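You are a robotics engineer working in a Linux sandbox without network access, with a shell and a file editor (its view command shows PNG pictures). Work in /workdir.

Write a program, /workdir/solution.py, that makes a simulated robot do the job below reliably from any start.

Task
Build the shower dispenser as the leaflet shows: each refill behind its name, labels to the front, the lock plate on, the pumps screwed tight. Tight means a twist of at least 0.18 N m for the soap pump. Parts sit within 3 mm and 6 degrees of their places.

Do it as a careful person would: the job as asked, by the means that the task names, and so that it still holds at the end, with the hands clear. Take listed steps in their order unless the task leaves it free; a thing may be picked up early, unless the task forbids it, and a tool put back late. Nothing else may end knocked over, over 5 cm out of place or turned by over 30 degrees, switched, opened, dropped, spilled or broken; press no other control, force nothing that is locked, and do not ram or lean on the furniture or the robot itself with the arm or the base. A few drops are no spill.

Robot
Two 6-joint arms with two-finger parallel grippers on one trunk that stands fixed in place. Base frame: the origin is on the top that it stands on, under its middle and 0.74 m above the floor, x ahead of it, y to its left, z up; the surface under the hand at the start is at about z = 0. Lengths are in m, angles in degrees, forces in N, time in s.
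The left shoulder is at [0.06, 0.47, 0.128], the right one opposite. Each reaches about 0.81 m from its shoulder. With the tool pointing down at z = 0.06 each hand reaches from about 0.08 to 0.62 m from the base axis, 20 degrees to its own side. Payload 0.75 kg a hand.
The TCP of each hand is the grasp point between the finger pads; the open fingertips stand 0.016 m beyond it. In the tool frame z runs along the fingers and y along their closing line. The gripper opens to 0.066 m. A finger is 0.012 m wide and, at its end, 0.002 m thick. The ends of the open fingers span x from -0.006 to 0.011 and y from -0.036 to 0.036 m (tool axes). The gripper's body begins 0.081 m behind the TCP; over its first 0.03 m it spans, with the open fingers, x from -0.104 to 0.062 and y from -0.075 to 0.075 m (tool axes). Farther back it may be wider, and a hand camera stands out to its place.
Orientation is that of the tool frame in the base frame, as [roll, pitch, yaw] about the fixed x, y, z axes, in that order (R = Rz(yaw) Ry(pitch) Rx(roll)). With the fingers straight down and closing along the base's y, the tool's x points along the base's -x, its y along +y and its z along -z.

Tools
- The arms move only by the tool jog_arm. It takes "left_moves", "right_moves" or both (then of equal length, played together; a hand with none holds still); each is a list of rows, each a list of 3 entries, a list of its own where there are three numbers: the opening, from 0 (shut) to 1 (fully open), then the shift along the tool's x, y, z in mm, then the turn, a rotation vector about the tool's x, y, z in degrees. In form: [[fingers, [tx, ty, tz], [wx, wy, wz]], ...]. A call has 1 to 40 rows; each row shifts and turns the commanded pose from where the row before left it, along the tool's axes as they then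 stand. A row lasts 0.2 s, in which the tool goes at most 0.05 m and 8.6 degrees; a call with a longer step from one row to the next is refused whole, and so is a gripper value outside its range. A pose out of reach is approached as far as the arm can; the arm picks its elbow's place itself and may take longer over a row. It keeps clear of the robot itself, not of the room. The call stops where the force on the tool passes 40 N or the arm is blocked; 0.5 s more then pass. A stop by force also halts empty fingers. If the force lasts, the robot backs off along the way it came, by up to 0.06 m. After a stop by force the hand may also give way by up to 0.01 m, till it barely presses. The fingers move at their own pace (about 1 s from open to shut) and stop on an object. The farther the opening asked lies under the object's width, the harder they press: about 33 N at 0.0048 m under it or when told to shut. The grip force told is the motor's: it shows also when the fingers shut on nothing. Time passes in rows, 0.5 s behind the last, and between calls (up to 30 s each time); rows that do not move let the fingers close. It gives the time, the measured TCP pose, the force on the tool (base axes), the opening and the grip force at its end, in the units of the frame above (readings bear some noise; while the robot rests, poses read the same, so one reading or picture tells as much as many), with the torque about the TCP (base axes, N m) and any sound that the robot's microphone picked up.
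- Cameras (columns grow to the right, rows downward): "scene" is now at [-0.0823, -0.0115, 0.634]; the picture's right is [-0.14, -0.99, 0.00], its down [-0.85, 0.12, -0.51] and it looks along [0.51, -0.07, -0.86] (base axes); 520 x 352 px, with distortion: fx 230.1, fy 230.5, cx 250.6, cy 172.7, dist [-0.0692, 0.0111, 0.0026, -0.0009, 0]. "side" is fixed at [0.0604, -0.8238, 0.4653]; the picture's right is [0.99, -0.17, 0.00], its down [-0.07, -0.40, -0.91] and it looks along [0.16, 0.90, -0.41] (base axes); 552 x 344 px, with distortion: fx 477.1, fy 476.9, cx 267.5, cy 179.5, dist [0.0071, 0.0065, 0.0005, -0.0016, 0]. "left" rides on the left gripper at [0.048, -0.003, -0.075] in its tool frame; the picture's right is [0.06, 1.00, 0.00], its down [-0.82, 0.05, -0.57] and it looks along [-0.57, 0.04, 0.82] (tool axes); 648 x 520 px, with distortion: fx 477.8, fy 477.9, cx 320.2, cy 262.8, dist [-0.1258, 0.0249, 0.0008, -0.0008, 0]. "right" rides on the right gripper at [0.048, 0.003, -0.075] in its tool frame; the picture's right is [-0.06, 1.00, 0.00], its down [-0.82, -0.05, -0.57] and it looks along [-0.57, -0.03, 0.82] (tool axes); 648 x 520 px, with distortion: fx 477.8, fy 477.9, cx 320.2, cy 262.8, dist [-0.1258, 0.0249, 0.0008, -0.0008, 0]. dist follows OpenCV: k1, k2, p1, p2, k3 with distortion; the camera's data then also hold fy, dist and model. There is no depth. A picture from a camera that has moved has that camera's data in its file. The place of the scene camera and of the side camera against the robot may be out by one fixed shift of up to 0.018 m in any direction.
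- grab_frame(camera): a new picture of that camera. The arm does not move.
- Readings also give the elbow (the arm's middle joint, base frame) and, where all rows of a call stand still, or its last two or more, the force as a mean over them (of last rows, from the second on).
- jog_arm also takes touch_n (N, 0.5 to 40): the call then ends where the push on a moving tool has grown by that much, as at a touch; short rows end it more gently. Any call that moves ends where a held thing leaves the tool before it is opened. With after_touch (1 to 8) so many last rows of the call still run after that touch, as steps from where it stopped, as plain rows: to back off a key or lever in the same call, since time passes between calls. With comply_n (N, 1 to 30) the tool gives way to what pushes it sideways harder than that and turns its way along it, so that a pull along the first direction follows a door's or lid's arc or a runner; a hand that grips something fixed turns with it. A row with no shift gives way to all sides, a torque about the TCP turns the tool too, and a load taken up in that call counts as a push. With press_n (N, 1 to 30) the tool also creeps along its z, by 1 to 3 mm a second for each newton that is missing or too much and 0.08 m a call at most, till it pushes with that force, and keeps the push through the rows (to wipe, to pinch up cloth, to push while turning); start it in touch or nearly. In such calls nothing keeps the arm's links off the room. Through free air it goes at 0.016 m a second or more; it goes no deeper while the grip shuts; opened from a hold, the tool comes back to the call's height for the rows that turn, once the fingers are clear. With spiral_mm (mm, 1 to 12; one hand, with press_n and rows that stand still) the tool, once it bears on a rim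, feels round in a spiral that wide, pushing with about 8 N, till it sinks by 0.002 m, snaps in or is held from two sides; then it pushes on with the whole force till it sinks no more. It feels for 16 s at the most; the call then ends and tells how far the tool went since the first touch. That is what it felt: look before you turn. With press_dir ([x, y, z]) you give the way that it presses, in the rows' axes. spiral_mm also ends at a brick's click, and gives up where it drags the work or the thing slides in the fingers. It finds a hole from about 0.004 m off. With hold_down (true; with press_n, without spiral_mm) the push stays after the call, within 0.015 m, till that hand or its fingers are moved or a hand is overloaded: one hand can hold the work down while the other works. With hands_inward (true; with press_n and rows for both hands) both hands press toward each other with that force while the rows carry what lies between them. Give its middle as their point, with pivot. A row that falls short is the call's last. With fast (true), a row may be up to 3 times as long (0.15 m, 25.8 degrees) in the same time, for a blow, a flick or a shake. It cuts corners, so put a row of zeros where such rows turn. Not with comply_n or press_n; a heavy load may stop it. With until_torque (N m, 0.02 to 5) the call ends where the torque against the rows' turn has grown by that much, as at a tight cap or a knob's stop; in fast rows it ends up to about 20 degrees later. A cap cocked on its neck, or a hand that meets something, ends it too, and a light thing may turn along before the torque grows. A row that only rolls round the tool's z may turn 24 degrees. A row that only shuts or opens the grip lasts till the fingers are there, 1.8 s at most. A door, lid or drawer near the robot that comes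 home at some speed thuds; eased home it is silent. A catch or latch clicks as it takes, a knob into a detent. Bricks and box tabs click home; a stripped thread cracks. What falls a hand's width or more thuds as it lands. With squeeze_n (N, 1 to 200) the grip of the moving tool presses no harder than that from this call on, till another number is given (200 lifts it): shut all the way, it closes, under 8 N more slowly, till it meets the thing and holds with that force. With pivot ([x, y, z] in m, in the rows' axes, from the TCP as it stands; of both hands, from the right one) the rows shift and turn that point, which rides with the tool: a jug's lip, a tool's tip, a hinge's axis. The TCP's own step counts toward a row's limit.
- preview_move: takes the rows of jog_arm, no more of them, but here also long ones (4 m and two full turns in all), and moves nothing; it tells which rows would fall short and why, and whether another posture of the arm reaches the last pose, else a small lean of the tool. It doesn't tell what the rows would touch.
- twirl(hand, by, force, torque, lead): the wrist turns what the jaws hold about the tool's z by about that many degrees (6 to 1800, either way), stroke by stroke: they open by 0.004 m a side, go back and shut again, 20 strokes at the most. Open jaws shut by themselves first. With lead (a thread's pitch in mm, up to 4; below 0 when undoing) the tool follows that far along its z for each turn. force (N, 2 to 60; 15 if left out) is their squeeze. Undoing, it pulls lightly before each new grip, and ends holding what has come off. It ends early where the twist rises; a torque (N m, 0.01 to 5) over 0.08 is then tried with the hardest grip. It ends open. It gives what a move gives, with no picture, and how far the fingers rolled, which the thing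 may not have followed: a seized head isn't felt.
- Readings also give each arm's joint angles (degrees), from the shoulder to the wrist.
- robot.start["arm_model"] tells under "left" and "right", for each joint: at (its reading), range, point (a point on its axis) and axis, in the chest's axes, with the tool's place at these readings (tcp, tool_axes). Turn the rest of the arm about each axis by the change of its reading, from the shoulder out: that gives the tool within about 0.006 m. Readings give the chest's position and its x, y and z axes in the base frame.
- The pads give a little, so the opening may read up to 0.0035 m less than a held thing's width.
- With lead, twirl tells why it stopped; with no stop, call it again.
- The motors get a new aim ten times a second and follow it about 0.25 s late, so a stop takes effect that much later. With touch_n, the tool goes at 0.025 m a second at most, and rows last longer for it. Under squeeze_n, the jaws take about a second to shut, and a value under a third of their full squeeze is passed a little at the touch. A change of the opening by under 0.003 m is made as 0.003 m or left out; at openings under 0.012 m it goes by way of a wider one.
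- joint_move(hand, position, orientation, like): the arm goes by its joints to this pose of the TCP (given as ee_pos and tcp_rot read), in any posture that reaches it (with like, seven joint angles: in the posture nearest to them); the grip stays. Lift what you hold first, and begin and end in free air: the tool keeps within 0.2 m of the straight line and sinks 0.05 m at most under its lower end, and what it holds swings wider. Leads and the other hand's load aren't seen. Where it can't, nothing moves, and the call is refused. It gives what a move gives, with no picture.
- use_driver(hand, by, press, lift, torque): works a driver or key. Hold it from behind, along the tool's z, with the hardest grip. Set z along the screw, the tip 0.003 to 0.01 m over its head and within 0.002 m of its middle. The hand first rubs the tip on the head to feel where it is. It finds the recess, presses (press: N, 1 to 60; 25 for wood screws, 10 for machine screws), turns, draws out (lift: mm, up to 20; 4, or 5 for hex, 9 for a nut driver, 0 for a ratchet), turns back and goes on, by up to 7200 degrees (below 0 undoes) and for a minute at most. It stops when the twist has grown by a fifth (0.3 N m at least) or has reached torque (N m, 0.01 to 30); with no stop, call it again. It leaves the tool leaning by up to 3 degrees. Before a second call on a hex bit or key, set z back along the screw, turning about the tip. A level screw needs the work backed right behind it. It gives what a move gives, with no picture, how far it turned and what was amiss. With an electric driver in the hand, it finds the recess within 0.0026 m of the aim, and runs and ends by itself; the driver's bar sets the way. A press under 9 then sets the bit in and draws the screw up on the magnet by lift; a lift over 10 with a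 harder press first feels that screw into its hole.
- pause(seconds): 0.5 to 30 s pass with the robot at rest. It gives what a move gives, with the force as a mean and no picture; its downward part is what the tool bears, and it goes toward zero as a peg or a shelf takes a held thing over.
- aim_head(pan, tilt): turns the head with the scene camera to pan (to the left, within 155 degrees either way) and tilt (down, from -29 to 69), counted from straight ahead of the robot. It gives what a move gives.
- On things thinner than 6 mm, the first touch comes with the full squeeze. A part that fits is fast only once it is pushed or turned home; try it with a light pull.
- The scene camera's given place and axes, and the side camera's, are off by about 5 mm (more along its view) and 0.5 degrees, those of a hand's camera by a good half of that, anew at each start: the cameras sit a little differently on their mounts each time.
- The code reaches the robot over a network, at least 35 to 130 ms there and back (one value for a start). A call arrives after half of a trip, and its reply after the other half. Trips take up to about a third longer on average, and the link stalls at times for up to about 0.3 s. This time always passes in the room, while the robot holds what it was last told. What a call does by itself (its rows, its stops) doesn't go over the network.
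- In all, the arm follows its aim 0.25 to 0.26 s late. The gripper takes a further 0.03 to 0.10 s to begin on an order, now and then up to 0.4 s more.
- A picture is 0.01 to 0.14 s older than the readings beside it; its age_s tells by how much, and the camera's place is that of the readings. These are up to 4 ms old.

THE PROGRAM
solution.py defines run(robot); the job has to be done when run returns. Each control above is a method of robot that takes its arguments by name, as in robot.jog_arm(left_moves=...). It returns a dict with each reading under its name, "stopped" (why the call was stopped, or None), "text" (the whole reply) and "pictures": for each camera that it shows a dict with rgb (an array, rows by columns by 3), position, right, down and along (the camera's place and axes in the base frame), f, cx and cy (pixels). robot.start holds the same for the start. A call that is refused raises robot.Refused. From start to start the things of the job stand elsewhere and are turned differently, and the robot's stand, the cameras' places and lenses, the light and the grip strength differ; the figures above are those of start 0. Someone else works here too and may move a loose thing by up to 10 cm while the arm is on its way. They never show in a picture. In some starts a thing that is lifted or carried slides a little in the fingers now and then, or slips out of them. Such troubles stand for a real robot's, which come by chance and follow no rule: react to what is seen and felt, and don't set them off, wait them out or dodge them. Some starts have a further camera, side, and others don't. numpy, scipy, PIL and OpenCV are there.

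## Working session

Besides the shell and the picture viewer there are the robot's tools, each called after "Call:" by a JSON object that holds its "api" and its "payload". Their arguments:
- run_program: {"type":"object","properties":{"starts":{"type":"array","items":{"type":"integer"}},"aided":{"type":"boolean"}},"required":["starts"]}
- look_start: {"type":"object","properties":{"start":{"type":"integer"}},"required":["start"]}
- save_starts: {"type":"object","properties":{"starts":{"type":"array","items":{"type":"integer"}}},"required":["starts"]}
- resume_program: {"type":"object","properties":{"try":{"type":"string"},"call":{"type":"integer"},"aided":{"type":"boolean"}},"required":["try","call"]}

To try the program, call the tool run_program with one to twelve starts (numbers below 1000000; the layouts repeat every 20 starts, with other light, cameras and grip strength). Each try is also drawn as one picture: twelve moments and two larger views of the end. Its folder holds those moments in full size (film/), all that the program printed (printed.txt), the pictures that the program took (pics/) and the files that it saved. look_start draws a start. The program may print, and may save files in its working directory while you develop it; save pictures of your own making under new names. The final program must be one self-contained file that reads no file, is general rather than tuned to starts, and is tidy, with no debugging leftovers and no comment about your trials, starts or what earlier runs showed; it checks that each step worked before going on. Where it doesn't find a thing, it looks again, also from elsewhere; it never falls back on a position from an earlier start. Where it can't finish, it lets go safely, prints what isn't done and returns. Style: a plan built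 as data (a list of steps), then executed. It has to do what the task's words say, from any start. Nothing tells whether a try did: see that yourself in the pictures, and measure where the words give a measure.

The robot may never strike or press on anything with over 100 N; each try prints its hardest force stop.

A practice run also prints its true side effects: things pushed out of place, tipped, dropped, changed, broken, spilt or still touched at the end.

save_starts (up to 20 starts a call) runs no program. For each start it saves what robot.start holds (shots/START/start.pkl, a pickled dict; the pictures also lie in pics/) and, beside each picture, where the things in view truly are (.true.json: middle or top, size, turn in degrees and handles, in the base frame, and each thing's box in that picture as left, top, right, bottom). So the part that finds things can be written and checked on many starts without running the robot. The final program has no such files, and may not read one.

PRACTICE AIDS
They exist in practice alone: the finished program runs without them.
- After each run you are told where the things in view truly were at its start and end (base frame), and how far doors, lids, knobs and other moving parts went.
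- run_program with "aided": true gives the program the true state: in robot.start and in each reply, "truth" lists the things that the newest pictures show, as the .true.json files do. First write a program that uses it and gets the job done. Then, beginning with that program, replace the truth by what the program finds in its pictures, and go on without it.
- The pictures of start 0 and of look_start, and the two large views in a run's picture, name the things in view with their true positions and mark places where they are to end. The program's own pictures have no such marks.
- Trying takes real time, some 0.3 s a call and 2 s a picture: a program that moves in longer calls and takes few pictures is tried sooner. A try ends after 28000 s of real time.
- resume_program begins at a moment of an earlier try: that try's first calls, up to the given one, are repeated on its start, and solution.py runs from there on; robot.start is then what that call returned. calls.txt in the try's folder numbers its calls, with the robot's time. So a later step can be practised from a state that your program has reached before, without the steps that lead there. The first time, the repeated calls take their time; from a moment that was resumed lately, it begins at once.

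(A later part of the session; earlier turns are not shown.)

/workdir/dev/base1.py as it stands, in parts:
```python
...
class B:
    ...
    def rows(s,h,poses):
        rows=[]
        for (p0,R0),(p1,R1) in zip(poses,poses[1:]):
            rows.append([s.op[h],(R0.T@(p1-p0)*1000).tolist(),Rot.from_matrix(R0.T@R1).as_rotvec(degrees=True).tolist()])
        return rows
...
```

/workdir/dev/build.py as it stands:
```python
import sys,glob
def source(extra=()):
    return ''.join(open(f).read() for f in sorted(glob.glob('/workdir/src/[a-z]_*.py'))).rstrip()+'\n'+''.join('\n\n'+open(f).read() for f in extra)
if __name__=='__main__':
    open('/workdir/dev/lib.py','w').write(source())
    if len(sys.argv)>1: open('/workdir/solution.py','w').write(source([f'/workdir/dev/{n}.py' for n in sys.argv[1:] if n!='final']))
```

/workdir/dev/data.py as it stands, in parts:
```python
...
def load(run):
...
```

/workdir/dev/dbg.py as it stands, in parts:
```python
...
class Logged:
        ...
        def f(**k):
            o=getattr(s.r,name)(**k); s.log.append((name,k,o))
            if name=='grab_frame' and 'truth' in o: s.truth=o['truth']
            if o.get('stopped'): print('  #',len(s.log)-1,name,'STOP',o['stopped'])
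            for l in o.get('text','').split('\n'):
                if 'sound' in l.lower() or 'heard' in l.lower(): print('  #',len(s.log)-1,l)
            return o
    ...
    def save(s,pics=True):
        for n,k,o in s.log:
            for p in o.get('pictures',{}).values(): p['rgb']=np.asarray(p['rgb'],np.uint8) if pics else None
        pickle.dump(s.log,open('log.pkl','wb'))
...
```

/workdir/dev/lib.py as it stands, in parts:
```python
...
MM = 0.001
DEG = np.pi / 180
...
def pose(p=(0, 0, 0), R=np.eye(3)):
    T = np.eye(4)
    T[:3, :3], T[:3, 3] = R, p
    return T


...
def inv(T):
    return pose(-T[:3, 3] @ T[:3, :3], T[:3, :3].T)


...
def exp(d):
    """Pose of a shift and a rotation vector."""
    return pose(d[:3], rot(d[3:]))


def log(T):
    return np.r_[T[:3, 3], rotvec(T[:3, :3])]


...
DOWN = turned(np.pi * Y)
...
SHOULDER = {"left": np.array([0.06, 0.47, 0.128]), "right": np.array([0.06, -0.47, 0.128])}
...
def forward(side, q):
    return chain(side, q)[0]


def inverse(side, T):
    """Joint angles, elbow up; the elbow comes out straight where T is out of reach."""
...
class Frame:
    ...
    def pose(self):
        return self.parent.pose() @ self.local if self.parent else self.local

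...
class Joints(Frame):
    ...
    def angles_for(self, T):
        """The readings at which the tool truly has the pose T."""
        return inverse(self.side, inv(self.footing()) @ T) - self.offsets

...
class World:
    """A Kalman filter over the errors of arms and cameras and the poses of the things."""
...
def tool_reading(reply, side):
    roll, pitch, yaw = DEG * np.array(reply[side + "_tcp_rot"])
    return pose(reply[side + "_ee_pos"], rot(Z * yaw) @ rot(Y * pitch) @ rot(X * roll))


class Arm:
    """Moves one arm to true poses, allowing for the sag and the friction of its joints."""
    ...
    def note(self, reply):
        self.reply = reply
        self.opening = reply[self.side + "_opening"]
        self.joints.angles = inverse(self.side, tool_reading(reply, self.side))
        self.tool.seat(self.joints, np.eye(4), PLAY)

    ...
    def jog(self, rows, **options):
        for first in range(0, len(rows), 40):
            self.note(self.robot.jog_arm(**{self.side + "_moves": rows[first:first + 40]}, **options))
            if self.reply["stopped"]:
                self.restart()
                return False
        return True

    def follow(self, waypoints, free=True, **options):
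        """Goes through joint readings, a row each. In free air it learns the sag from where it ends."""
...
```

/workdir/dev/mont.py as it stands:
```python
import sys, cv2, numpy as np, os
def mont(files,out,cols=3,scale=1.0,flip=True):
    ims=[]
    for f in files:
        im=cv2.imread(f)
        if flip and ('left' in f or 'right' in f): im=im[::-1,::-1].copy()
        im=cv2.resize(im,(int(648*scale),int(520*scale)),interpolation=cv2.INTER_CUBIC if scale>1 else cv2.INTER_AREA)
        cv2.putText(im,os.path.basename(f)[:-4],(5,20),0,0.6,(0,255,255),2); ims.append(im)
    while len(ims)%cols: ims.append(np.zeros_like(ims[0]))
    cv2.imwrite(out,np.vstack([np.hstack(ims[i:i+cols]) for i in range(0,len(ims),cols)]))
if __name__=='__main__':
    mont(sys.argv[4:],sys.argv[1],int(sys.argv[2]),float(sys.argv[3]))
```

View /workdir/tmp/a.png

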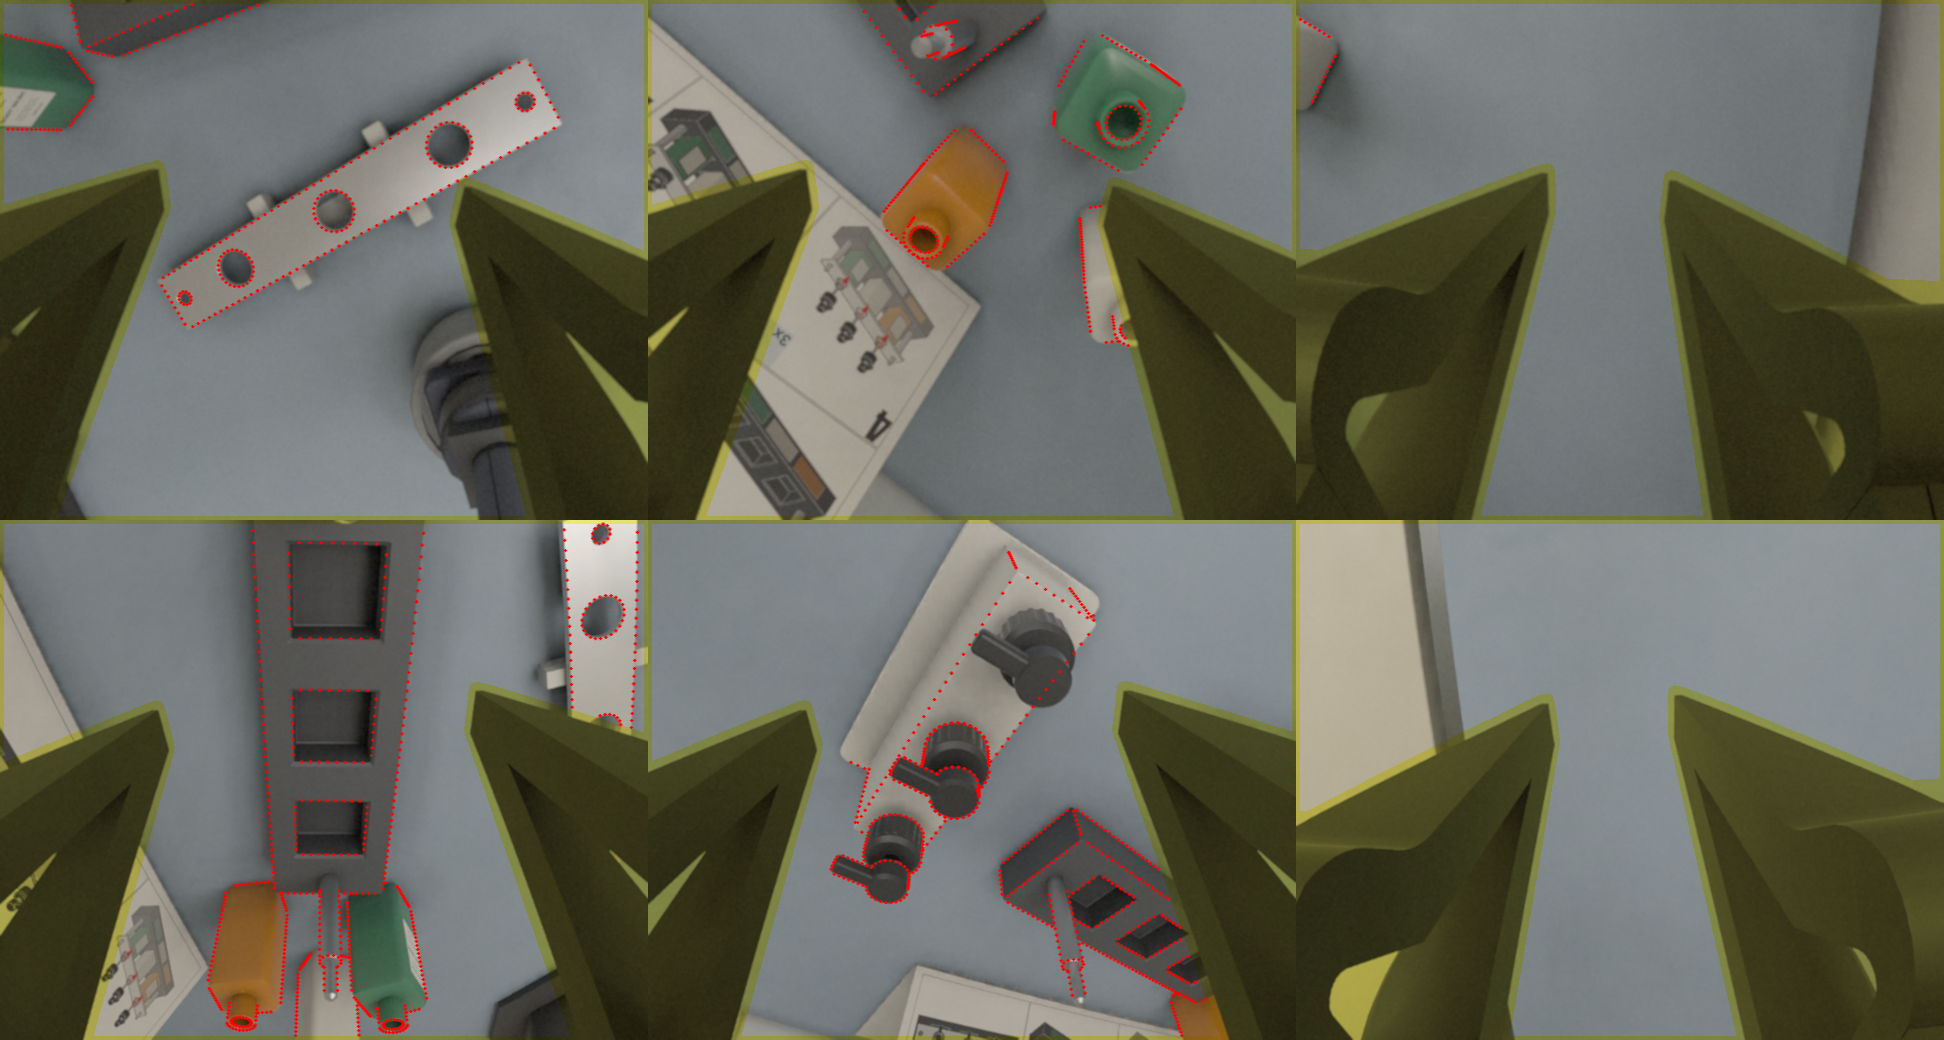

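```bash
cd /workdir; python dev/mont.py tmp/a.png 2 1 runs/006_start0/pics/{099,103,106,110}_left.png
cat > dev/t3.py <<'E'
from lib import *
import pickle,sys
np.set_printoptions(precision=2,suppress=True,linewidth=200)
for run in sys.argv[1:]:
    L=pickle.load(open(f'/workdir/runs/{run}/log.pkl','rb'))
    for s in SHOULDER:
        T=tool_reading(L[0][2],s); q=inverse(s,T); rows=[]
        for n,k,o in L:
            if n=='jog_arm' and s+'_moves' in k:
                qs=[inverse(s,T)]
                for r in k[s+'_moves']: T=T@exp(np.r_[np.array(r[1])*MM,np.array(r[2])*DEG]); qs.append(inverse(s,T))
                q1=inverse(s,tool_reading(o,s)); rows.append(np.r_[(qs[-1]-q1)/DEG,(q1-q)/DEG,len(qs)]); q=q1
        if len(rows)<8: continue
        A=np.array(rows); out=[]
        for j in range(6):
            d=np.diff(A[:,j]); sg=np.sign(A[:,6+j]); ok=(abs(A[1:,6+j])>.12)&(abs(A[:-1,6+j])>.12)&(abs(A[1:,6+j])<8)
            flip=ok&(sg[1:]!=sg[:-1]); same=ok&(sg[1:]==sg[:-1]); x=(d*sg[1:])[flip]/2
            out.append('%.2f±%.2f(%d) same %.2f'%(np.median(x) if len(x) else 0,x.std() if len(x) else 0,len(x),d[same].std() if same.any() else 0))
        print(run,s,' | '.join(out))
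        if s=='left' and 'start0' in run: print(A[:32])
E
cd dev; python t3.py 006_start0 004_start6
```

```text
006_start0 left 0.30±0.05(10) same 0.16 | 0.37±0.08(22) same 0.26 | 0.49±0.13(25) same 0.30 | 0.14±0.16(41) same 0.21 | 0.07±0.11(23) same 0.30 | 0.25±0.10(24) same 0.08
[[   0.04   -0.04    0.02    0.16    0.2     0.04   12.41  -39.36   57.33   -0.16  -19.54   52.19   17.  ]
 [  -0.68    0.69   -1.01    0.38    0.35   -0.48   -0.15    0.87   -1.06    0.38    0.95   -0.64    3.  ]
 [  -0.56    0.06   -0.07   -0.      0.32   -0.06   -0.23   -0.83    0.83   -0.75   -1.02    0.65    3.  ]
 [  -0.02    0.74   -0.98    0.45    0.48   -0.63    0.17    0.89   -0.94    0.96    1.01   -0.6     3.  ]
 [  -0.04    0.01    0.06    0.13    0.06   -0.      0.01   -0.83    2.79   -1.02   -2.53    0.39    3.  ]
 [  -0.4     0.89   -0.02    0.24    0.23   -0.64   -0.31    0.61    1.61    1.37   -1.9    -0.34    3.  ]
 [   0.24   -0.09    0.25   -0.05   -0.16   -0.04    0.2    -0.25    1.48   -1.4    -1.36    0.36    3.  ]
 [  -0.03    0.94   -0.01    0.55    0.1    -0.09    0.61    0.44    0.26    0.91   -0.66    0.15    3.  ]
 [  -0.05    0.26   -0.12    0.16    0.32    0.06    0.02   -0.78    0.11   -0.81    0.65    0.07    3.  ]
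 [  -0.8     0.95   -0.07    0.58   -0.09   -0.66   -0.17    0.59    0.12    0.99   -0.55   -0.23    3.  ]
 [  -0.73    0.03   -0.88    0.34    0.05   -0.58   -0.36   -0.45   -0.67   -1.14    0.64   -0.09    3.  ]
 [  -0.22    1.15   -0.15    0.52    0.19   -0.64    0.16    0.23    2.15    1.39   -2.16    0.06    3.  ]
 [  -0.66    0.61    0.11    0.11   -0.05   -0.51   -0.24    0.64   -0.05   -1.22    0.02   -0.13    3.  ]
 [   0.07   -0.01   -0.77    0.43    0.06   -0.16    0.02   -1.26   -3.87    1.08    4.08    0.56    4.  ]
 [  -0.11    0.88    0.06    0.24    0.25   -0.62    0.31    0.93    4.69   -1.3    -5.12   -0.8     4.  ]
 [  -0.31    0.42   -0.69   -0.18    0.24    0.34  -10.66   36.21  -52.73   -9.06   -0.88   29.86   16.  ]
 [   0.53   -1.27    0.52   -0.35   -0.07    0.21    0.16    0.12    0.85   -0.24    0.31    0.28    3.  ]
 [   0.35   -0.98   -0.75   -0.02   -0.03   -0.23    0.43   -0.87   -0.33   -0.49   -0.36   -0.49    3.  ]
 [  -0.27    0.41    0.12   -0.05    0.09    0.44   -0.18    0.01    0.65    1.25   -0.12    0.49    3.  ]
 [  -0.25   -0.78    0.81   -0.27   -0.54    0.22   -0.02   -0.02    1.35   -1.66   -1.33    0.48    3.  ]
 [  -0.23   -1.02    0.82    0.37   -0.42    0.24   -0.02   -0.15    3.05    0.88   -2.81    0.13    3.  ]
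 [  -0.29   -1.15    0.88   -0.24   -0.65    0.21    0.06   -0.3     2.19   -0.63   -1.64    0.43    3.  ]
 [   0.38    0.07    0.09    0.1    -0.46    0.1     0.11   -0.     -0.94    0.79   -0.19    0.27    3.  ]
 [   0.4    -0.81    0.05   -0.31   -0.04    0.02    0.18   -0.51    2.68   -1.1    -0.48    0.07    3.  ]
 [  -0.23   -0.8    -1.04    0.05    0.5    -0.19   -0.16   -0.01   -1.37    1.09    0.3    -0.8     3.  ]
 [  -0.23    0.27   -0.32   -0.2    -0.15    0.26   -0.1     0.23   -0.71   -1.16    0.66    0.86    3.  ]
 [  -0.21   -0.95    0.33   -0.2    -0.27   -0.14   -0.02    0.01    2.51    1.51   -2.08   -0.57    3.  ]
 [  -0.18   -0.94    0.33   -0.47   -0.4     0.42   -0.03   -0.16    0.29   -1.58   -0.35    0.83    3.  ]
 [  -0.21    0.46   -0.72    0.06    0.03   -0.31    0.03    0.01   -4.65    1.16    3.97   -1.05    3.  ]
 [  -0.13   -0.66   -0.14   -0.24    0.21    0.14   -0.07   -0.04    5.46   -1.14   -4.88    1.16    4.  ]
 [  -0.08    0.15   -0.08   -0.48    0.47   -0.18  -21.38  -37.13   34.88   11.73   17.98 -156.79   41.  ]
 [   0.03    0.24   -0.27   -0.49    0.68    0.04   -1.18   -1.9     1.94    0.53    0.68   -8.04    4.  ]]
006_start0 right 0.23±0.08(4) same 0.05 | 0.36±0.12(15) same 0.17 | 0.44±0.13(21) same 0.29 | 0.16±0.11(32) same 0.00 | 0.07±0.10(19) same 0.29 | 0.27±0.07(15) same 0.20
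004_start6 left 0.00±0.00(0) same 0.00 | -0.21±0.78(16) same 0.61 | -0.32±0.62(30) same 1.04 | -0.14±0.00(1) same 0.24 | -0.23±0.57(29) same 0.57 | 0.10±0.00(1) same 0.28
```

View /workdir/tmp/a.png

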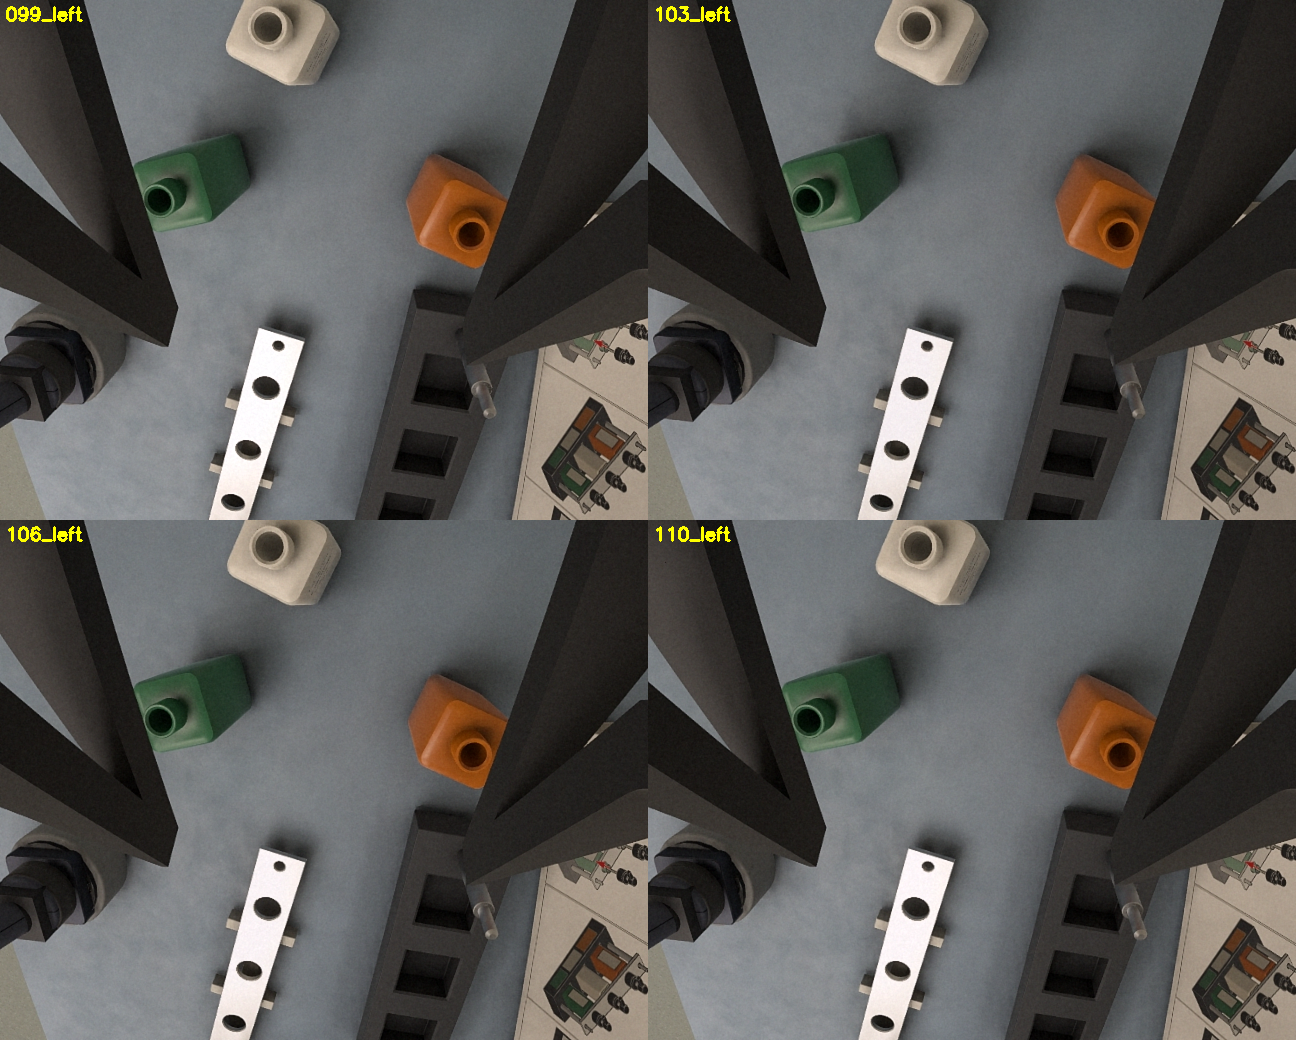

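```bash
cd /workdir; python - <<'E'
import cv2,numpy as np
ims=[cv2.resize((255*(cv2.imread(f'runs/006_start0/pics/{n}_side.png')/255.)**.6).astype(np.uint8)[:200,180:480],None,fx=3,fy=3,interpolation=cv2.INTER_CUBIC) for n in (100,104,107,111)]
cv2.imwrite('tmp/a.png',np.vstack([np.hstack(ims[:2]),np.hstack(ims[2:])]))
E
cat > dev/e5.py <<'E'
def run(robot):
    r=Logged(robot); w=World(); A={s:Arm(r,w,s) for s in SHOULDER}
    try:
        for a in A.values():
            a.slack*=0; s=1 if a.side=='left' else -1
            a.follow(list(np.linspace(a.joints.angles,a.joints.angles_for(pose((.3,.1*s,.23))@DOWN),20)[1:]),free=False)
        def step(a,d,n=1):
            rows=[]
            for i in range(n):
                st=log(inv(forward(a.side,a.aim))@forward(a.side,a.aim+d/n)); a.aim=a.aim+d/n; rows.append([1,(st[:3]/MM).tolist(),(st[3:]/DEG).tolist()])
            a.jog(rows+[[1,[0,0,0],[0,0,0]]]); return (a.aim-a.joints.angles)/DEG
        seq=[1.5,.3,.3,.1,.1,-.3,-.3,-.3,-.3,-.3,-.3,1.5,-1.5,1.5,-2,.2,.2,.2,.2,.2,.2]
        a=A['left']
        for j in range(6):
            print('J',j,np.array([step(a,np.eye(6)[j]*d*DEG)[j] for d in seq]))
        a=A['right']; out=[];aft=[]
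        for d in seq:
            out.append(step(a,np.array([1,1,-1,1,1,1])*d*DEG)*[1,1,-1,1,1,1]); a.note(r.pause(seconds=2)); aft.append((a.aim-a.joints.angles)/DEG*[1,1,-1,1,1,1])
        print('all');print(np.array(out).T);print('creep');print(np.array(aft).T-np.array(out).T)
    finally: r.save()
E
python dev/build.py dbg e5
```

```text
(no output)
```

View /workdir/tmp/a.png

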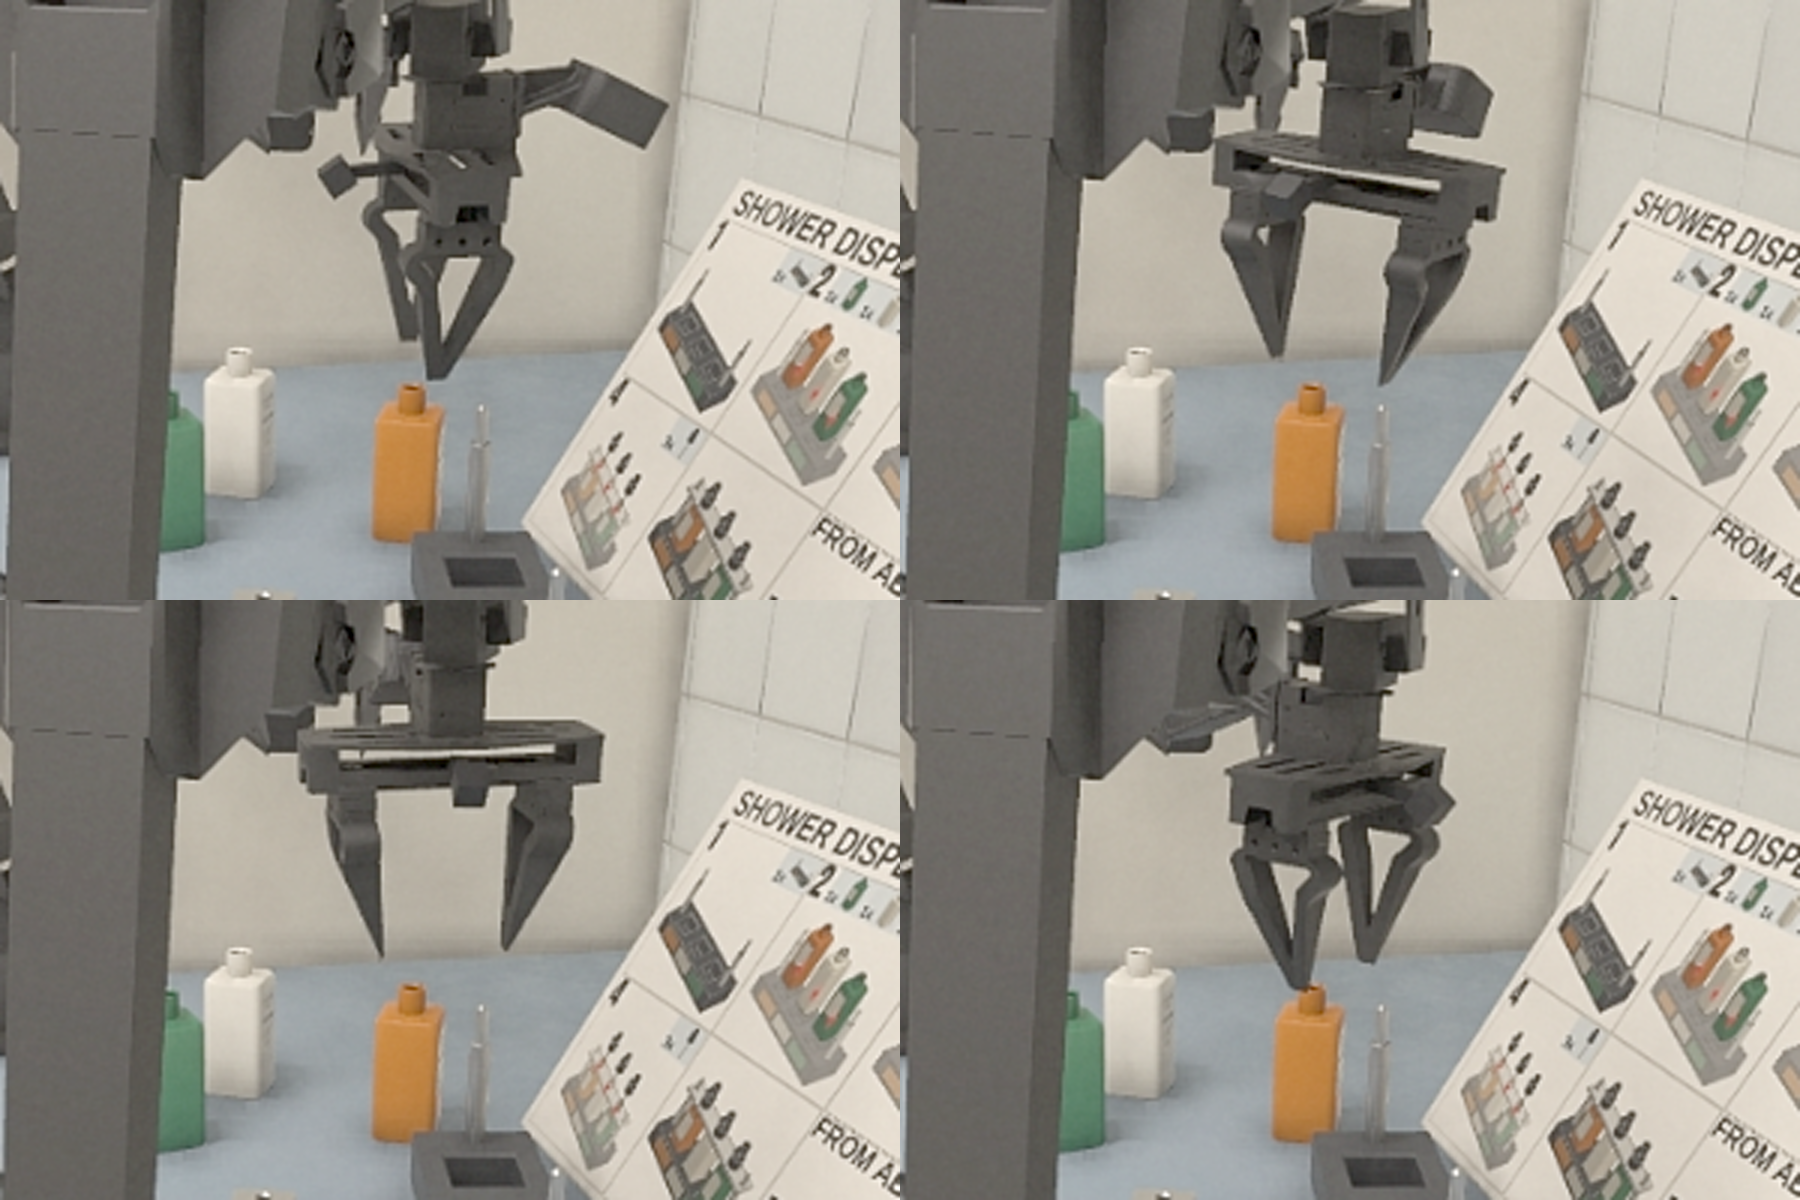

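Call:
{"api": "run_program", "payload": {"starts": [0,6], "aided": true}}

```text
start 0: the program ran to its end; ended at 201 s after 170 calls; force stops 0; side effects: none; picture: runs/007_start0/film.png
truly, at the start (base frame, m): dispenser holder middle [0.342, -0.083, 0.07], turned 81.0 degrees; shampoo refill middle [0.343, 0.152, 0.06], turned 67.0 degrees; conditioner refill middle [0.23, 0.263, 0.06], turned 62.0 degrees; body wash refill middle [0.16, 0.169, 0.06], turned -78.0 degrees; lock plate middle [0.171, -0.106, 0.019], turned -107.0 degrees; soap pump middle [0.144, -0.335, 0.07], turned -9.0 degrees; soap pump middle [0.207, -0.346, 0.07], turned -9.0 degrees; soap pump middle [0.273, -0.356, 0.07], turned -9.0 degrees; pump stand middle [0.21, -0.338, 0.037], turned -99.0 degrees; plate rest middle [0.171, -0.106, 0.008], turned -107.0 degrees; leaflet middle [0.539, -0.061, 0.133], turned -87.0 degrees
truly, at the end (base frame, m): dispenser holder middle [0.342, -0.083, 0.07], turned 81.0 degrees; shampoo refill middle [0.343, 0.152, 0.06], turned 67.0 degrees; conditioner refill middle [0.23, 0.263, 0.06], turned 62.0 degrees; body wash refill middle [0.16, 0.169, 0.06], turned -78.0 degrees; lock plate middle [0.171, -0.106, 0.019], turned -107.0 degrees; soap pump middle [0.144, -0.335, 0.07], turned -9.0 degrees; soap pump middle [0.207, -0.346, 0.07], turned -9.0 degrees; soap pump middle [0.273, -0.356, 0.07], turned -9.0 degrees; plate rest middle [0.171, -0.106, 0.008], turned -107.0 degrees; leaflet middle [0.539, -0.061, 0.133], turned -87.0 degrees; pump stand middle [0.21, -0.338, 0.037], turned -99.0 degrees
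J 0 [ 0.06  0.26  0.29  0.23  0.35  0.02 -0.29 -0.44 -0.45 -0.53 -0.49  0.27 -0.34  0.24 -0.36 -0.16  0.1   0.24  0.26  0.27  0.33]
J 1 [ 0.08  0.32  0.63  0.7   0.76  0.49  0.16 -0.12 -0.42 -0.71 -0.61  0.79 -0.69  0.36 -1.04 -0.59 -0.35 -0.17 -0.02  0.09  0.34]
J 2 [ 0.03  0.07  0.02  0.13  0.17  0.   -0.18 -0.34 -0.12  0.04 -0.44  0.06 -0.36  0.61 -0.58 -0.24 -0.15  0.07  0.2   0.11  0.03]
J 3 [ 0.42  0.44  0.36  0.46  0.56  0.26 -0.04 -0.18  0.13  0.   -0.3   0.56 -0.02  0.42  0.04  0.24  0.44  0.27  0.56  0.34  0.54]
J 4 [-0.23  0.04 -0.23 -0.04  0.06 -0.24 -0.49  0.05 -0.23 -0.52 -0.05  0.12 -0.03  0.41 -0.53 -0.31 -0.11  0.23 -0.31 -0.14  0.06]
J 5 [ 0.3   0.52  0.09  0.18  0.28 -0.03 -0.3  -0.43 -0.19 -0.19 -0.19  0.22 -0.19  0.63 -0.21 -0.    0.23  0.23  0.43  0.63  0.74]
all
[[-0.03  0.06  0.24  0.22  0.23 -0.12 -0.38 -0.25 -0.36 -0.25 -0.34  0.13 -0.39  0.21 -0.17  0.05  0.25  0.23  0.37  0.23  0.3 ]
 [ 0.17  0.16  0.18  0.21  0.27 -0.05 -0.32 -0.69 -0.92 -1.17 -0.96  0.06 -1.    0.04 -1.12 -0.79 -0.54 -0.27 -0.09  0.14  0.3 ]
 [ 0.37  0.33  0.28  0.28  0.35  0.03 -0.19 -0.52 -0.74 -0.95 -0.37  0.05 -0.42  0.05 -0.53 -0.13  0.1   0.33  0.43  0.61  0.5 ]
 [ 0.61  0.39  0.25  0.29  0.39  0.14  0.04 -0.06 -0.09 -0.15  0.03  0.21  0.13  0.42 -0.15  0.08  0.28  0.45  0.22  0.37  0.28]
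 [ 0.09  0.06  0.03  0.2   0.31 -0.08  0.13 -0.26 -0.4  -0.65 -0.03 -0.26 -0.21 -0.01 -0.46 -0.06  0.13  0.15  0.    0.24 -0.13]
 [ 0.08  0.11  0.13  0.11  0.12 -0.22 -0.36 -0.31 -0.28 -0.05 -0.38  0.13 -0.63  0.33 -0.38 -0.16  0.04 -0.09  0.11  0.27  0.31]]
creep
[[-0.02 -0.02 -0.05 -0.02 -0.02  0.    0.    0.05  0.03  0.03  0.03 -0.01  0.02 -0.03  0.03  0.   -0.02 -0.03 -0.   -0.02 -0.03]
 [-0.06  0.02 -0.06 -0.03 -0.03 -0.03 -0.03  0.07  0.05  0.05  0.04  0.02  0.06 -0.05  0.08  0.05  0.02 -0.03  0.03 -0.03 -0.08]
 [-0.11  0.07 -0.11 -0.02 -0.02 -0.05 -0.01  0.1   0.07  0.05  0.05 -0.01  0.06 -0.07  0.11  0.05 -0.01 -0.11 -0.01 -0.08 -0.16]
 [-0.   -0.19 -0.   -0.   -0.    0.    0.05  0.04  0.   -0.    0.   -0.05  0.   -0.    0.    0.   -0.    0.   -0.05 -0.   -0.  ]
 [-0.05  0.17 -0.05  0.01  0.01 -0.02 -0.06  0.17  0.02  0.    0.    0.05  0.01 -0.02  0.04  0.   -0.03 -0.07  0.04 -0.05 -0.08]
 [-0.02 -0.04 -0.05 -0.02 -0.02  0.   -0.09  0.05  0.03 -0.07  0.03 -0.02  0.02 -0.03  0.03  0.   -0.02  0.07 -0.01 -0.03 -0.03]]

start 6: the program ran to its end; ended at 215 s after 170 calls; force stops 0; side effects: none; picture: runs/007_start6/film.png
truly, at the start (base frame, m): dispenser holder middle [0.351, -0.079, 0.07], turned -96.0 degrees; shampoo refill middle [0.407, 0.166, 0.06], turned 2.0 degrees; conditioner refill middle [0.371, 0.271, 0.06], turned -75.0 degrees; body wash refill middle [0.27, 0.185, 0.06], turned -120.0 degrees; lock plate middle [0.234, -0.015, 0.019], turned -83.0 degrees; soap pump middle [0.281, -0.345, 0.07], turned 5.0 degrees; soap pump middle [0.345, -0.339, 0.07], turned 5.0 degrees; soap pump middle [0.411, -0.333, 0.07], turned 5.0 degrees; pump stand middle [0.345, -0.331, 0.037], turned -85.0 degrees; plate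 rest middle [0.234, -0.015, 0.008], turned -83.0 degrees; leaflet middle [0.622, -0.108, 0.133], turned -94.0 degrees
truly, at the end (base frame, m): dispenser holder middle [0.351, -0.079, 0.07], turned -96.0 degrees; shampoo refill middle [0.407, 0.166, 0.06], turned 2.0 degrees; conditioner refill middle [0.371, 0.271, 0.06], turned -75.0 degrees; body wash refill middle [0.27, 0.185, 0.06], turned -120.0 degrees; lock plate middle [0.234, -0.015, 0.019], turned -83.0 degrees; soap pump middle [0.281, -0.345, 0.07], turned 5.0 degrees; soap pump middle [0.345, -0.339, 0.07], turned 5.0 degrees; soap pump middle [0.411, -0.333, 0.07], turned 5.0 degrees; plate rest middle [0.234, -0.015, 0.008], turned -83.0 degrees; pump stand middle [0.345, -0.331, 0.037], turned -85.0 degrees; leaflet middle [0.622, -0.108, 0.133], turned -94.0 degrees
J 0 [ 0.15  0.42  0.28  0.18  0.15 -0.12 -0.17 -0.24 -0.21 -0.09 -0.25  0.19 -0.12 -0.11 -0.12  0.09  0.29  0.27  0.43  0.46  0.27]
J 1 [ 0.24  0.39  0.64  0.61  0.33 -0.04 -0.34 -0.62 -0.9  -1.06 -1.15  0.43 -0.78  0.72 -0.64 -0.44 -0.19  0.01  0.2   0.43  0.31]
J 2 [ 0.55  0.27  0.41  0.31  0.12 -0.18 -0.26 -0.48 -0.23 -0.38 -0.04  0.94 -0.4   0.28 -0.49 -0.26 -0.02  0.18  0.39 -0.05  0.17]
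J 3 [ 0.16  0.15  0.09  0.19  0.29 -0.04 -0.34 -0.05 -0.35 -0.16 -0.46  0.32 -0.21  0.02 -0.14  0.03  0.23  0.29  0.27  0.11 -0.06]
J 4 [-0.14 -0.15 -0.16 -0.03  0.1  -0.22 -0.62 -0.58  0.2  -0.08 -0.21 -0.06 -0.18 -0.3  -0.59 -0.3  -0.08 -0.46 -0.32 -0.15 -0.41]
J 5 [ 0.23  0.32  0.44  0.26  0.38  0.09 -0.23 -0.44 -0.75 -0.23 -0.44  0.46 -0.55  0.33 -0.45 -0.25 -0.04  0.15  0.24  0.33  0.32]
all
[[-0.05  0.05  0.11  0.13  0.12 -0.2  -0.43 -0.45 -0.45 -0.43 -0.51 -0.14 -0.47  0.04 -0.45 -0.23 -0.02  0.05  0.    0.18  0.04]
 [ 0.35  0.2   0.16  0.27  0.31  0.01 -0.37 -0.6  -0.85 -1.18 -1.37  0.13 -1.31  0.03 -1.47 -1.13 -0.83 -0.68 -0.39 -0.13  0.03]
 [ 0.76  0.49  0.27  0.33  0.38  0.09 -0.33 -0.47 -0.67 -0.76 -0.8   0.4  -1.08  0.09 -1.22 -0.61 -0.31 -0.32 -0.02  0.33  0.4 ]
 [ 0.55  0.46  0.37  0.42  0.52  0.22  0.15  0.27  0.22  0.11  0.35  0.69  0.08  0.28  0.04  0.24  0.33  0.53  0.58  0.25  0.43]
 [ 0.25  0.09 -0.12  0.01  0.12 -0.16  0.1  -0.22 -0.09 -0.28 -0.34  0.05 -0.61 -0.07 -0.7  -0.22 -0.21 -0.17  0.07  0.26  0.01]
 [-0.15 -0.09 -0.08  0.03  0.02 -0.3  -0.51 -0.57 -0.54 -0.6  -0.62  0.22 -0.62  0.34 -0.65 -0.42 -0.22 -0.16 -0.12  0.   -0.04]]
creep
[[-0.04 -0.03 -0.06 -0.03 -0.02  0.02  0.06  0.03 -0.01  0.02  0.02  0.01  0.01 -0.02  0.02 -0.   -0.02 -0.06 -0.02 -0.02 -0.02]
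 [-0.15 -0.01 -0.05 -0.04 -0.06 -0.05  0.05 -0.01 -0.03  0.06  0.05  0.02  0.04 -0.06  0.06  0.03 -0.02  0.01  0.02  0.02 -0.06]
 [-0.28 -0.08 -0.09 -0.05 -0.07 -0.11  0.16 -0.03 -0.02  0.09  0.04 -0.    0.04 -0.13  0.06  0.   -0.1  -0.01  0.04  0.01 -0.15]
 [-0.09 -0.05  0.   -0.   -0.    0.    0.    0.    0.05  0.    0.   -0.05  0.   -0.    0.   -0.   -0.   -0.   -0.   -0.   -0.  ]
 [-0.18  0.02 -0.04 -0.   -0.01 -0.06  0.1  -0.02 -0.08  0.03 -0.01  0.06 -0.   -0.07  0.01 -0.02 -0.08 -0.02  0.01 -0.01 -0.09]
 [-0.05  0.06  0.04 -0.03 -0.02  0.01  0.06  0.03 -0.1   0.02  0.02  0.    0.01 -0.12  0.02 -0.   -0.02 -0.06 -0.02 -0.02 -0.02]]
```

```bash
cd /workdir; cat runs/007*/printed.txt
```

```text
J 0 [ 0.06  0.26  0.29  0.23  0.35  0.02 -0.29 -0.44 -0.45 -0.53 -0.49  0.27 -0.34  0.24 -0.36 -0.16  0.1   0.24  0.26  0.27  0.33]
J 1 [ 0.08  0.32  0.63  0.7   0.76  0.49  0.16 -0.12 -0.42 -0.71 -0.61  0.79 -0.69  0.36 -1.04 -0.59 -0.35 -0.17 -0.02  0.09  0.34]
J 2 [ 0.03  0.07  0.02  0.13  0.17  0.   -0.18 -0.34 -0.12  0.04 -0.44  0.06 -0.36  0.61 -0.58 -0.24 -0.15  0.07  0.2   0.11  0.03]
J 3 [ 0.42  0.44  0.36  0.46  0.56  0.26 -0.04 -0.18  0.13  0.   -0.3   0.56 -0.02  0.42  0.04  0.24  0.44  0.27  0.56  0.34  0.54]
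J 4 [-0.23  0.04 -0.23 -0.04  0.06 -0.24 -0.49  0.05 -0.23 -0.52 -0.05  0.12 -0.03  0.41 -0.53 -0.31 -0.11  0.23 -0.31 -0.14  0.06]
J 5 [ 0.3   0.52  0.09  0.18  0.28 -0.03 -0.3  -0.43 -0.19 -0.19 -0.19  0.22 -0.19  0.63 -0.21 -0.    0.23  0.23  0.43  0.63  0.74]
all
[[-0.03  0.06  0.24  0.22  0.23 -0.12 -0.38 -0.25 -0.36 -0.25 -0.34  0.13 -0.39  0.21 -0.17  0.05  0.25  0.23  0.37  0.23  0.3 ]
 [ 0.17  0.16  0.18  0.21  0.27 -0.05 -0.32 -0.69 -0.92 -1.17 -0.96  0.06 -1.    0.04 -1.12 -0.79 -0.54 -0.27 -0.09  0.14  0.3 ]
 [ 0.37  0.33  0.28  0.28  0.35  0.03 -0.19 -0.52 -0.74 -0.95 -0.37  0.05 -0.42  0.05 -0.53 -0.13  0.1   0.33  0.43  0.61  0.5 ]
 [ 0.61  0.39  0.25  0.29  0.39  0.14  0.04 -0.06 -0.09 -0.15  0.03  0.21  0.13  0.42 -0.15  0.08  0.28  0.45  0.22  0.37  0.28]
 [ 0.09  0.06  0.03  0.2   0.31 -0.08  0.13 -0.26 -0.4  -0.65 -0.03 -0.26 -0.21 -0.01 -0.46 -0.06  0.13  0.15  0.    0.24 -0.13]
 [ 0.08  0.11  0.13  0.11  0.12 -0.22 -0.36 -0.31 -0.28 -0.05 -0.38  0.13 -0.63  0.33 -0.38 -0.16  0.04 -0.09  0.11  0.27  0.31]]
creep
[[-0.02 -0.02 -0.05 -0.02 -0.02  0.    0.    0.05  0.03  0.03  0.03 -0.01  0.02 -0.03  0.03  0.   -0.02 -0.03 -0.   -0.02 -0.03]
 [-0.06  0.02 -0.06 -0.03 -0.03 -0.03 -0.03  0.07  0.05  0.05  0.04  0.02  0.06 -0.05  0.08  0.05  0.02 -0.03  0.03 -0.03 -0.08]
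 [-0.11  0.07 -0.11 -0.02 -0.02 -0.05 -0.01  0.1   0.07  0.05  0.05 -0.01  0.06 -0.07  0.11  0.05 -0.01 -0.11 -0.01 -0.08 -0.16]
 [-0.   -0.19 -0.   -0.   -0.    0.    0.05  0.04  0.   -0.    0.   -0.05  0.   -0.    0.    0.   -0.    0.   -0.05 -0.   -0.  ]
 [-0.05  0.17 -0.05  0.01  0.01 -0.02 -0.06  0.17  0.02  0.    0.    0.05  0.01 -0.02  0.04  0.   -0.03 -0.07  0.04 -0.05 -0.08]
 [-0.02 -0.04 -0.05 -0.02 -0.02  0.   -0.09  0.05  0.03 -0.07  0.03 -0.02  0.02 -0.03  0.03  0.   -0.02  0.07 -0.01 -0.03 -0.03]]
J 0 [ 0.15  0.42  0.28  0.18  0.15 -0.12 -0.17 -0.24 -0.21 -0.09 -0.25  0.19 -0.12 -0.11 -0.12  0.09  0.29  0.27  0.43  0.46  0.27]
J 1 [ 0.24  0.39  0.64  0.61  0.33 -0.04 -0.34 -0.62 -0.9  -1.06 -1.15  0.43 -0.78  0.72 -0.64 -0.44 -0.19  0.01  0.2   0.43  0.31]
J 2 [ 0.55  0.27  0.41  0.31  0.12 -0.18 -0.26 -0.48 -0.23 -0.38 -0.04  0.94 -0.4   0.28 -0.49 -0.26 -0.02  0.18  0.39 -0.05  0.17]
J 3 [ 0.16  0.15  0.09  0.19  0.29 -0.04 -0.34 -0.05 -0.35 -0.16 -0.46  0.32 -0.21  0.02 -0.14  0.03  0.23  0.29  0.27  0.11 -0.06]
J 4 [-0.14 -0.15 -0.16 -0.03  0.1  -0.22 -0.62 -0.58  0.2  -0.08 -0.21 -0.06 -0.18 -0.3  -0.59 -0.3  -0.08 -0.46 -0.32 -0.15 -0.41]
J 5 [ 0.23  0.32  0.44  0.26  0.38  0.09 -0.23 -0.44 -0.75 -0.23 -0.44  0.46 -0.55  0.33 -0.45 -0.25 -0.04  0.15  0.24  0.33  0.32]
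all
[[-0.05  0.05  0.11  0.13  0.12 -0.2  -0.43 -0.45 -0.45 -0.43 -0.51 -0.14 -0.47  0.04 -0.45 -0.23 -0.02  0.05  0.    0.18  0.04]
 [ 0.35  0.2   0.16  0.27  0.31  0.01 -0.37 -0.6  -0.85 -1.18 -1.37  0.13 -1.31  0.03 -1.47 -1.13 -0.83 -0.68 -0.39 -0.13  0.03]
 [ 0.76  0.49  0.27  0.33  0.38  0.09 -0.33 -0.47 -0.67 -0.76 -0.8   0.4  -1.08  0.09 -1.22 -0.61 -0.31 -0.32 -0.02  0.33  0.4 ]
 [ 0.55  0.46  0.37  0.42  0.52  0.22  0.15  0.27  0.22  0.11  0.35  0.69  0.08  0.28  0.04  0.24  0.33  0.53  0.58  0.25  0.43]
 [ 0.25  0.09 -0.12  0.01  0.12 -0.16  0.1  -0.22 -0.09 -0.28 -0.34  0.05 -0.61 -0.07 -0.7  -0.22 -0.21 -0.17  0.07  0.26  0.01]
 [-0.15 -0.09 -0.08  0.03  0.02 -0.3  -0.51 -0.57 -0.54 -0.6  -0.62  0.22 -0.62  0.34 -0.65 -0.42 -0.22 -0.16 -0.12  0.   -0.04]]
creep
[[-0.04 -0.03 -0.06 -0.03 -0.02  0.02  0.06  0.03 -0.01  0.02  0.02  0.01  0.01 -0.02  0.02 -0.   -0.02 -0.06 -0.02 -0.02 -0.02]
 [-0.15 -0.01 -0.05 -0.04 -0.06 -0.05  0.05 -0.01 -0.03  0.06  0.05  0.02  0.04 -0.06  0.06  0.03 -0.02  0.01  0.02  0.02 -0.06]
 [-0.28 -0.08 -0.09 -0.05 -0.07 -0.11  0.16 -0.03 -0.02  0.09  0.04 -0.    0.04 -0.13  0.06  0.   -0.1  -0.01  0.04  0.01 -0.15]
 [-0.09 -0.05  0.   -0.   -0.    0.    0.    0.    0.05  0.    0.   -0.05  0.   -0.    0.   -0.   -0.   -0.   -0.   -0.   -0.  ]
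 [-0.18  0.02 -0.04 -0.   -0.01 -0.06  0.1  -0.02 -0.08  0.03 -0.01  0.06 -0.   -0.07  0.01 -0.02 -0.08 -0.02  0.01 -0.01 -0.09]
 [-0.05  0.06  0.04 -0.03 -0.02  0.01  0.06  0.03 -0.1   0.02  0.02  0.    0.01 -0.12  0.02 -0.   -0.02 -0.06 -0.02 -0.02 -0.02]]
```

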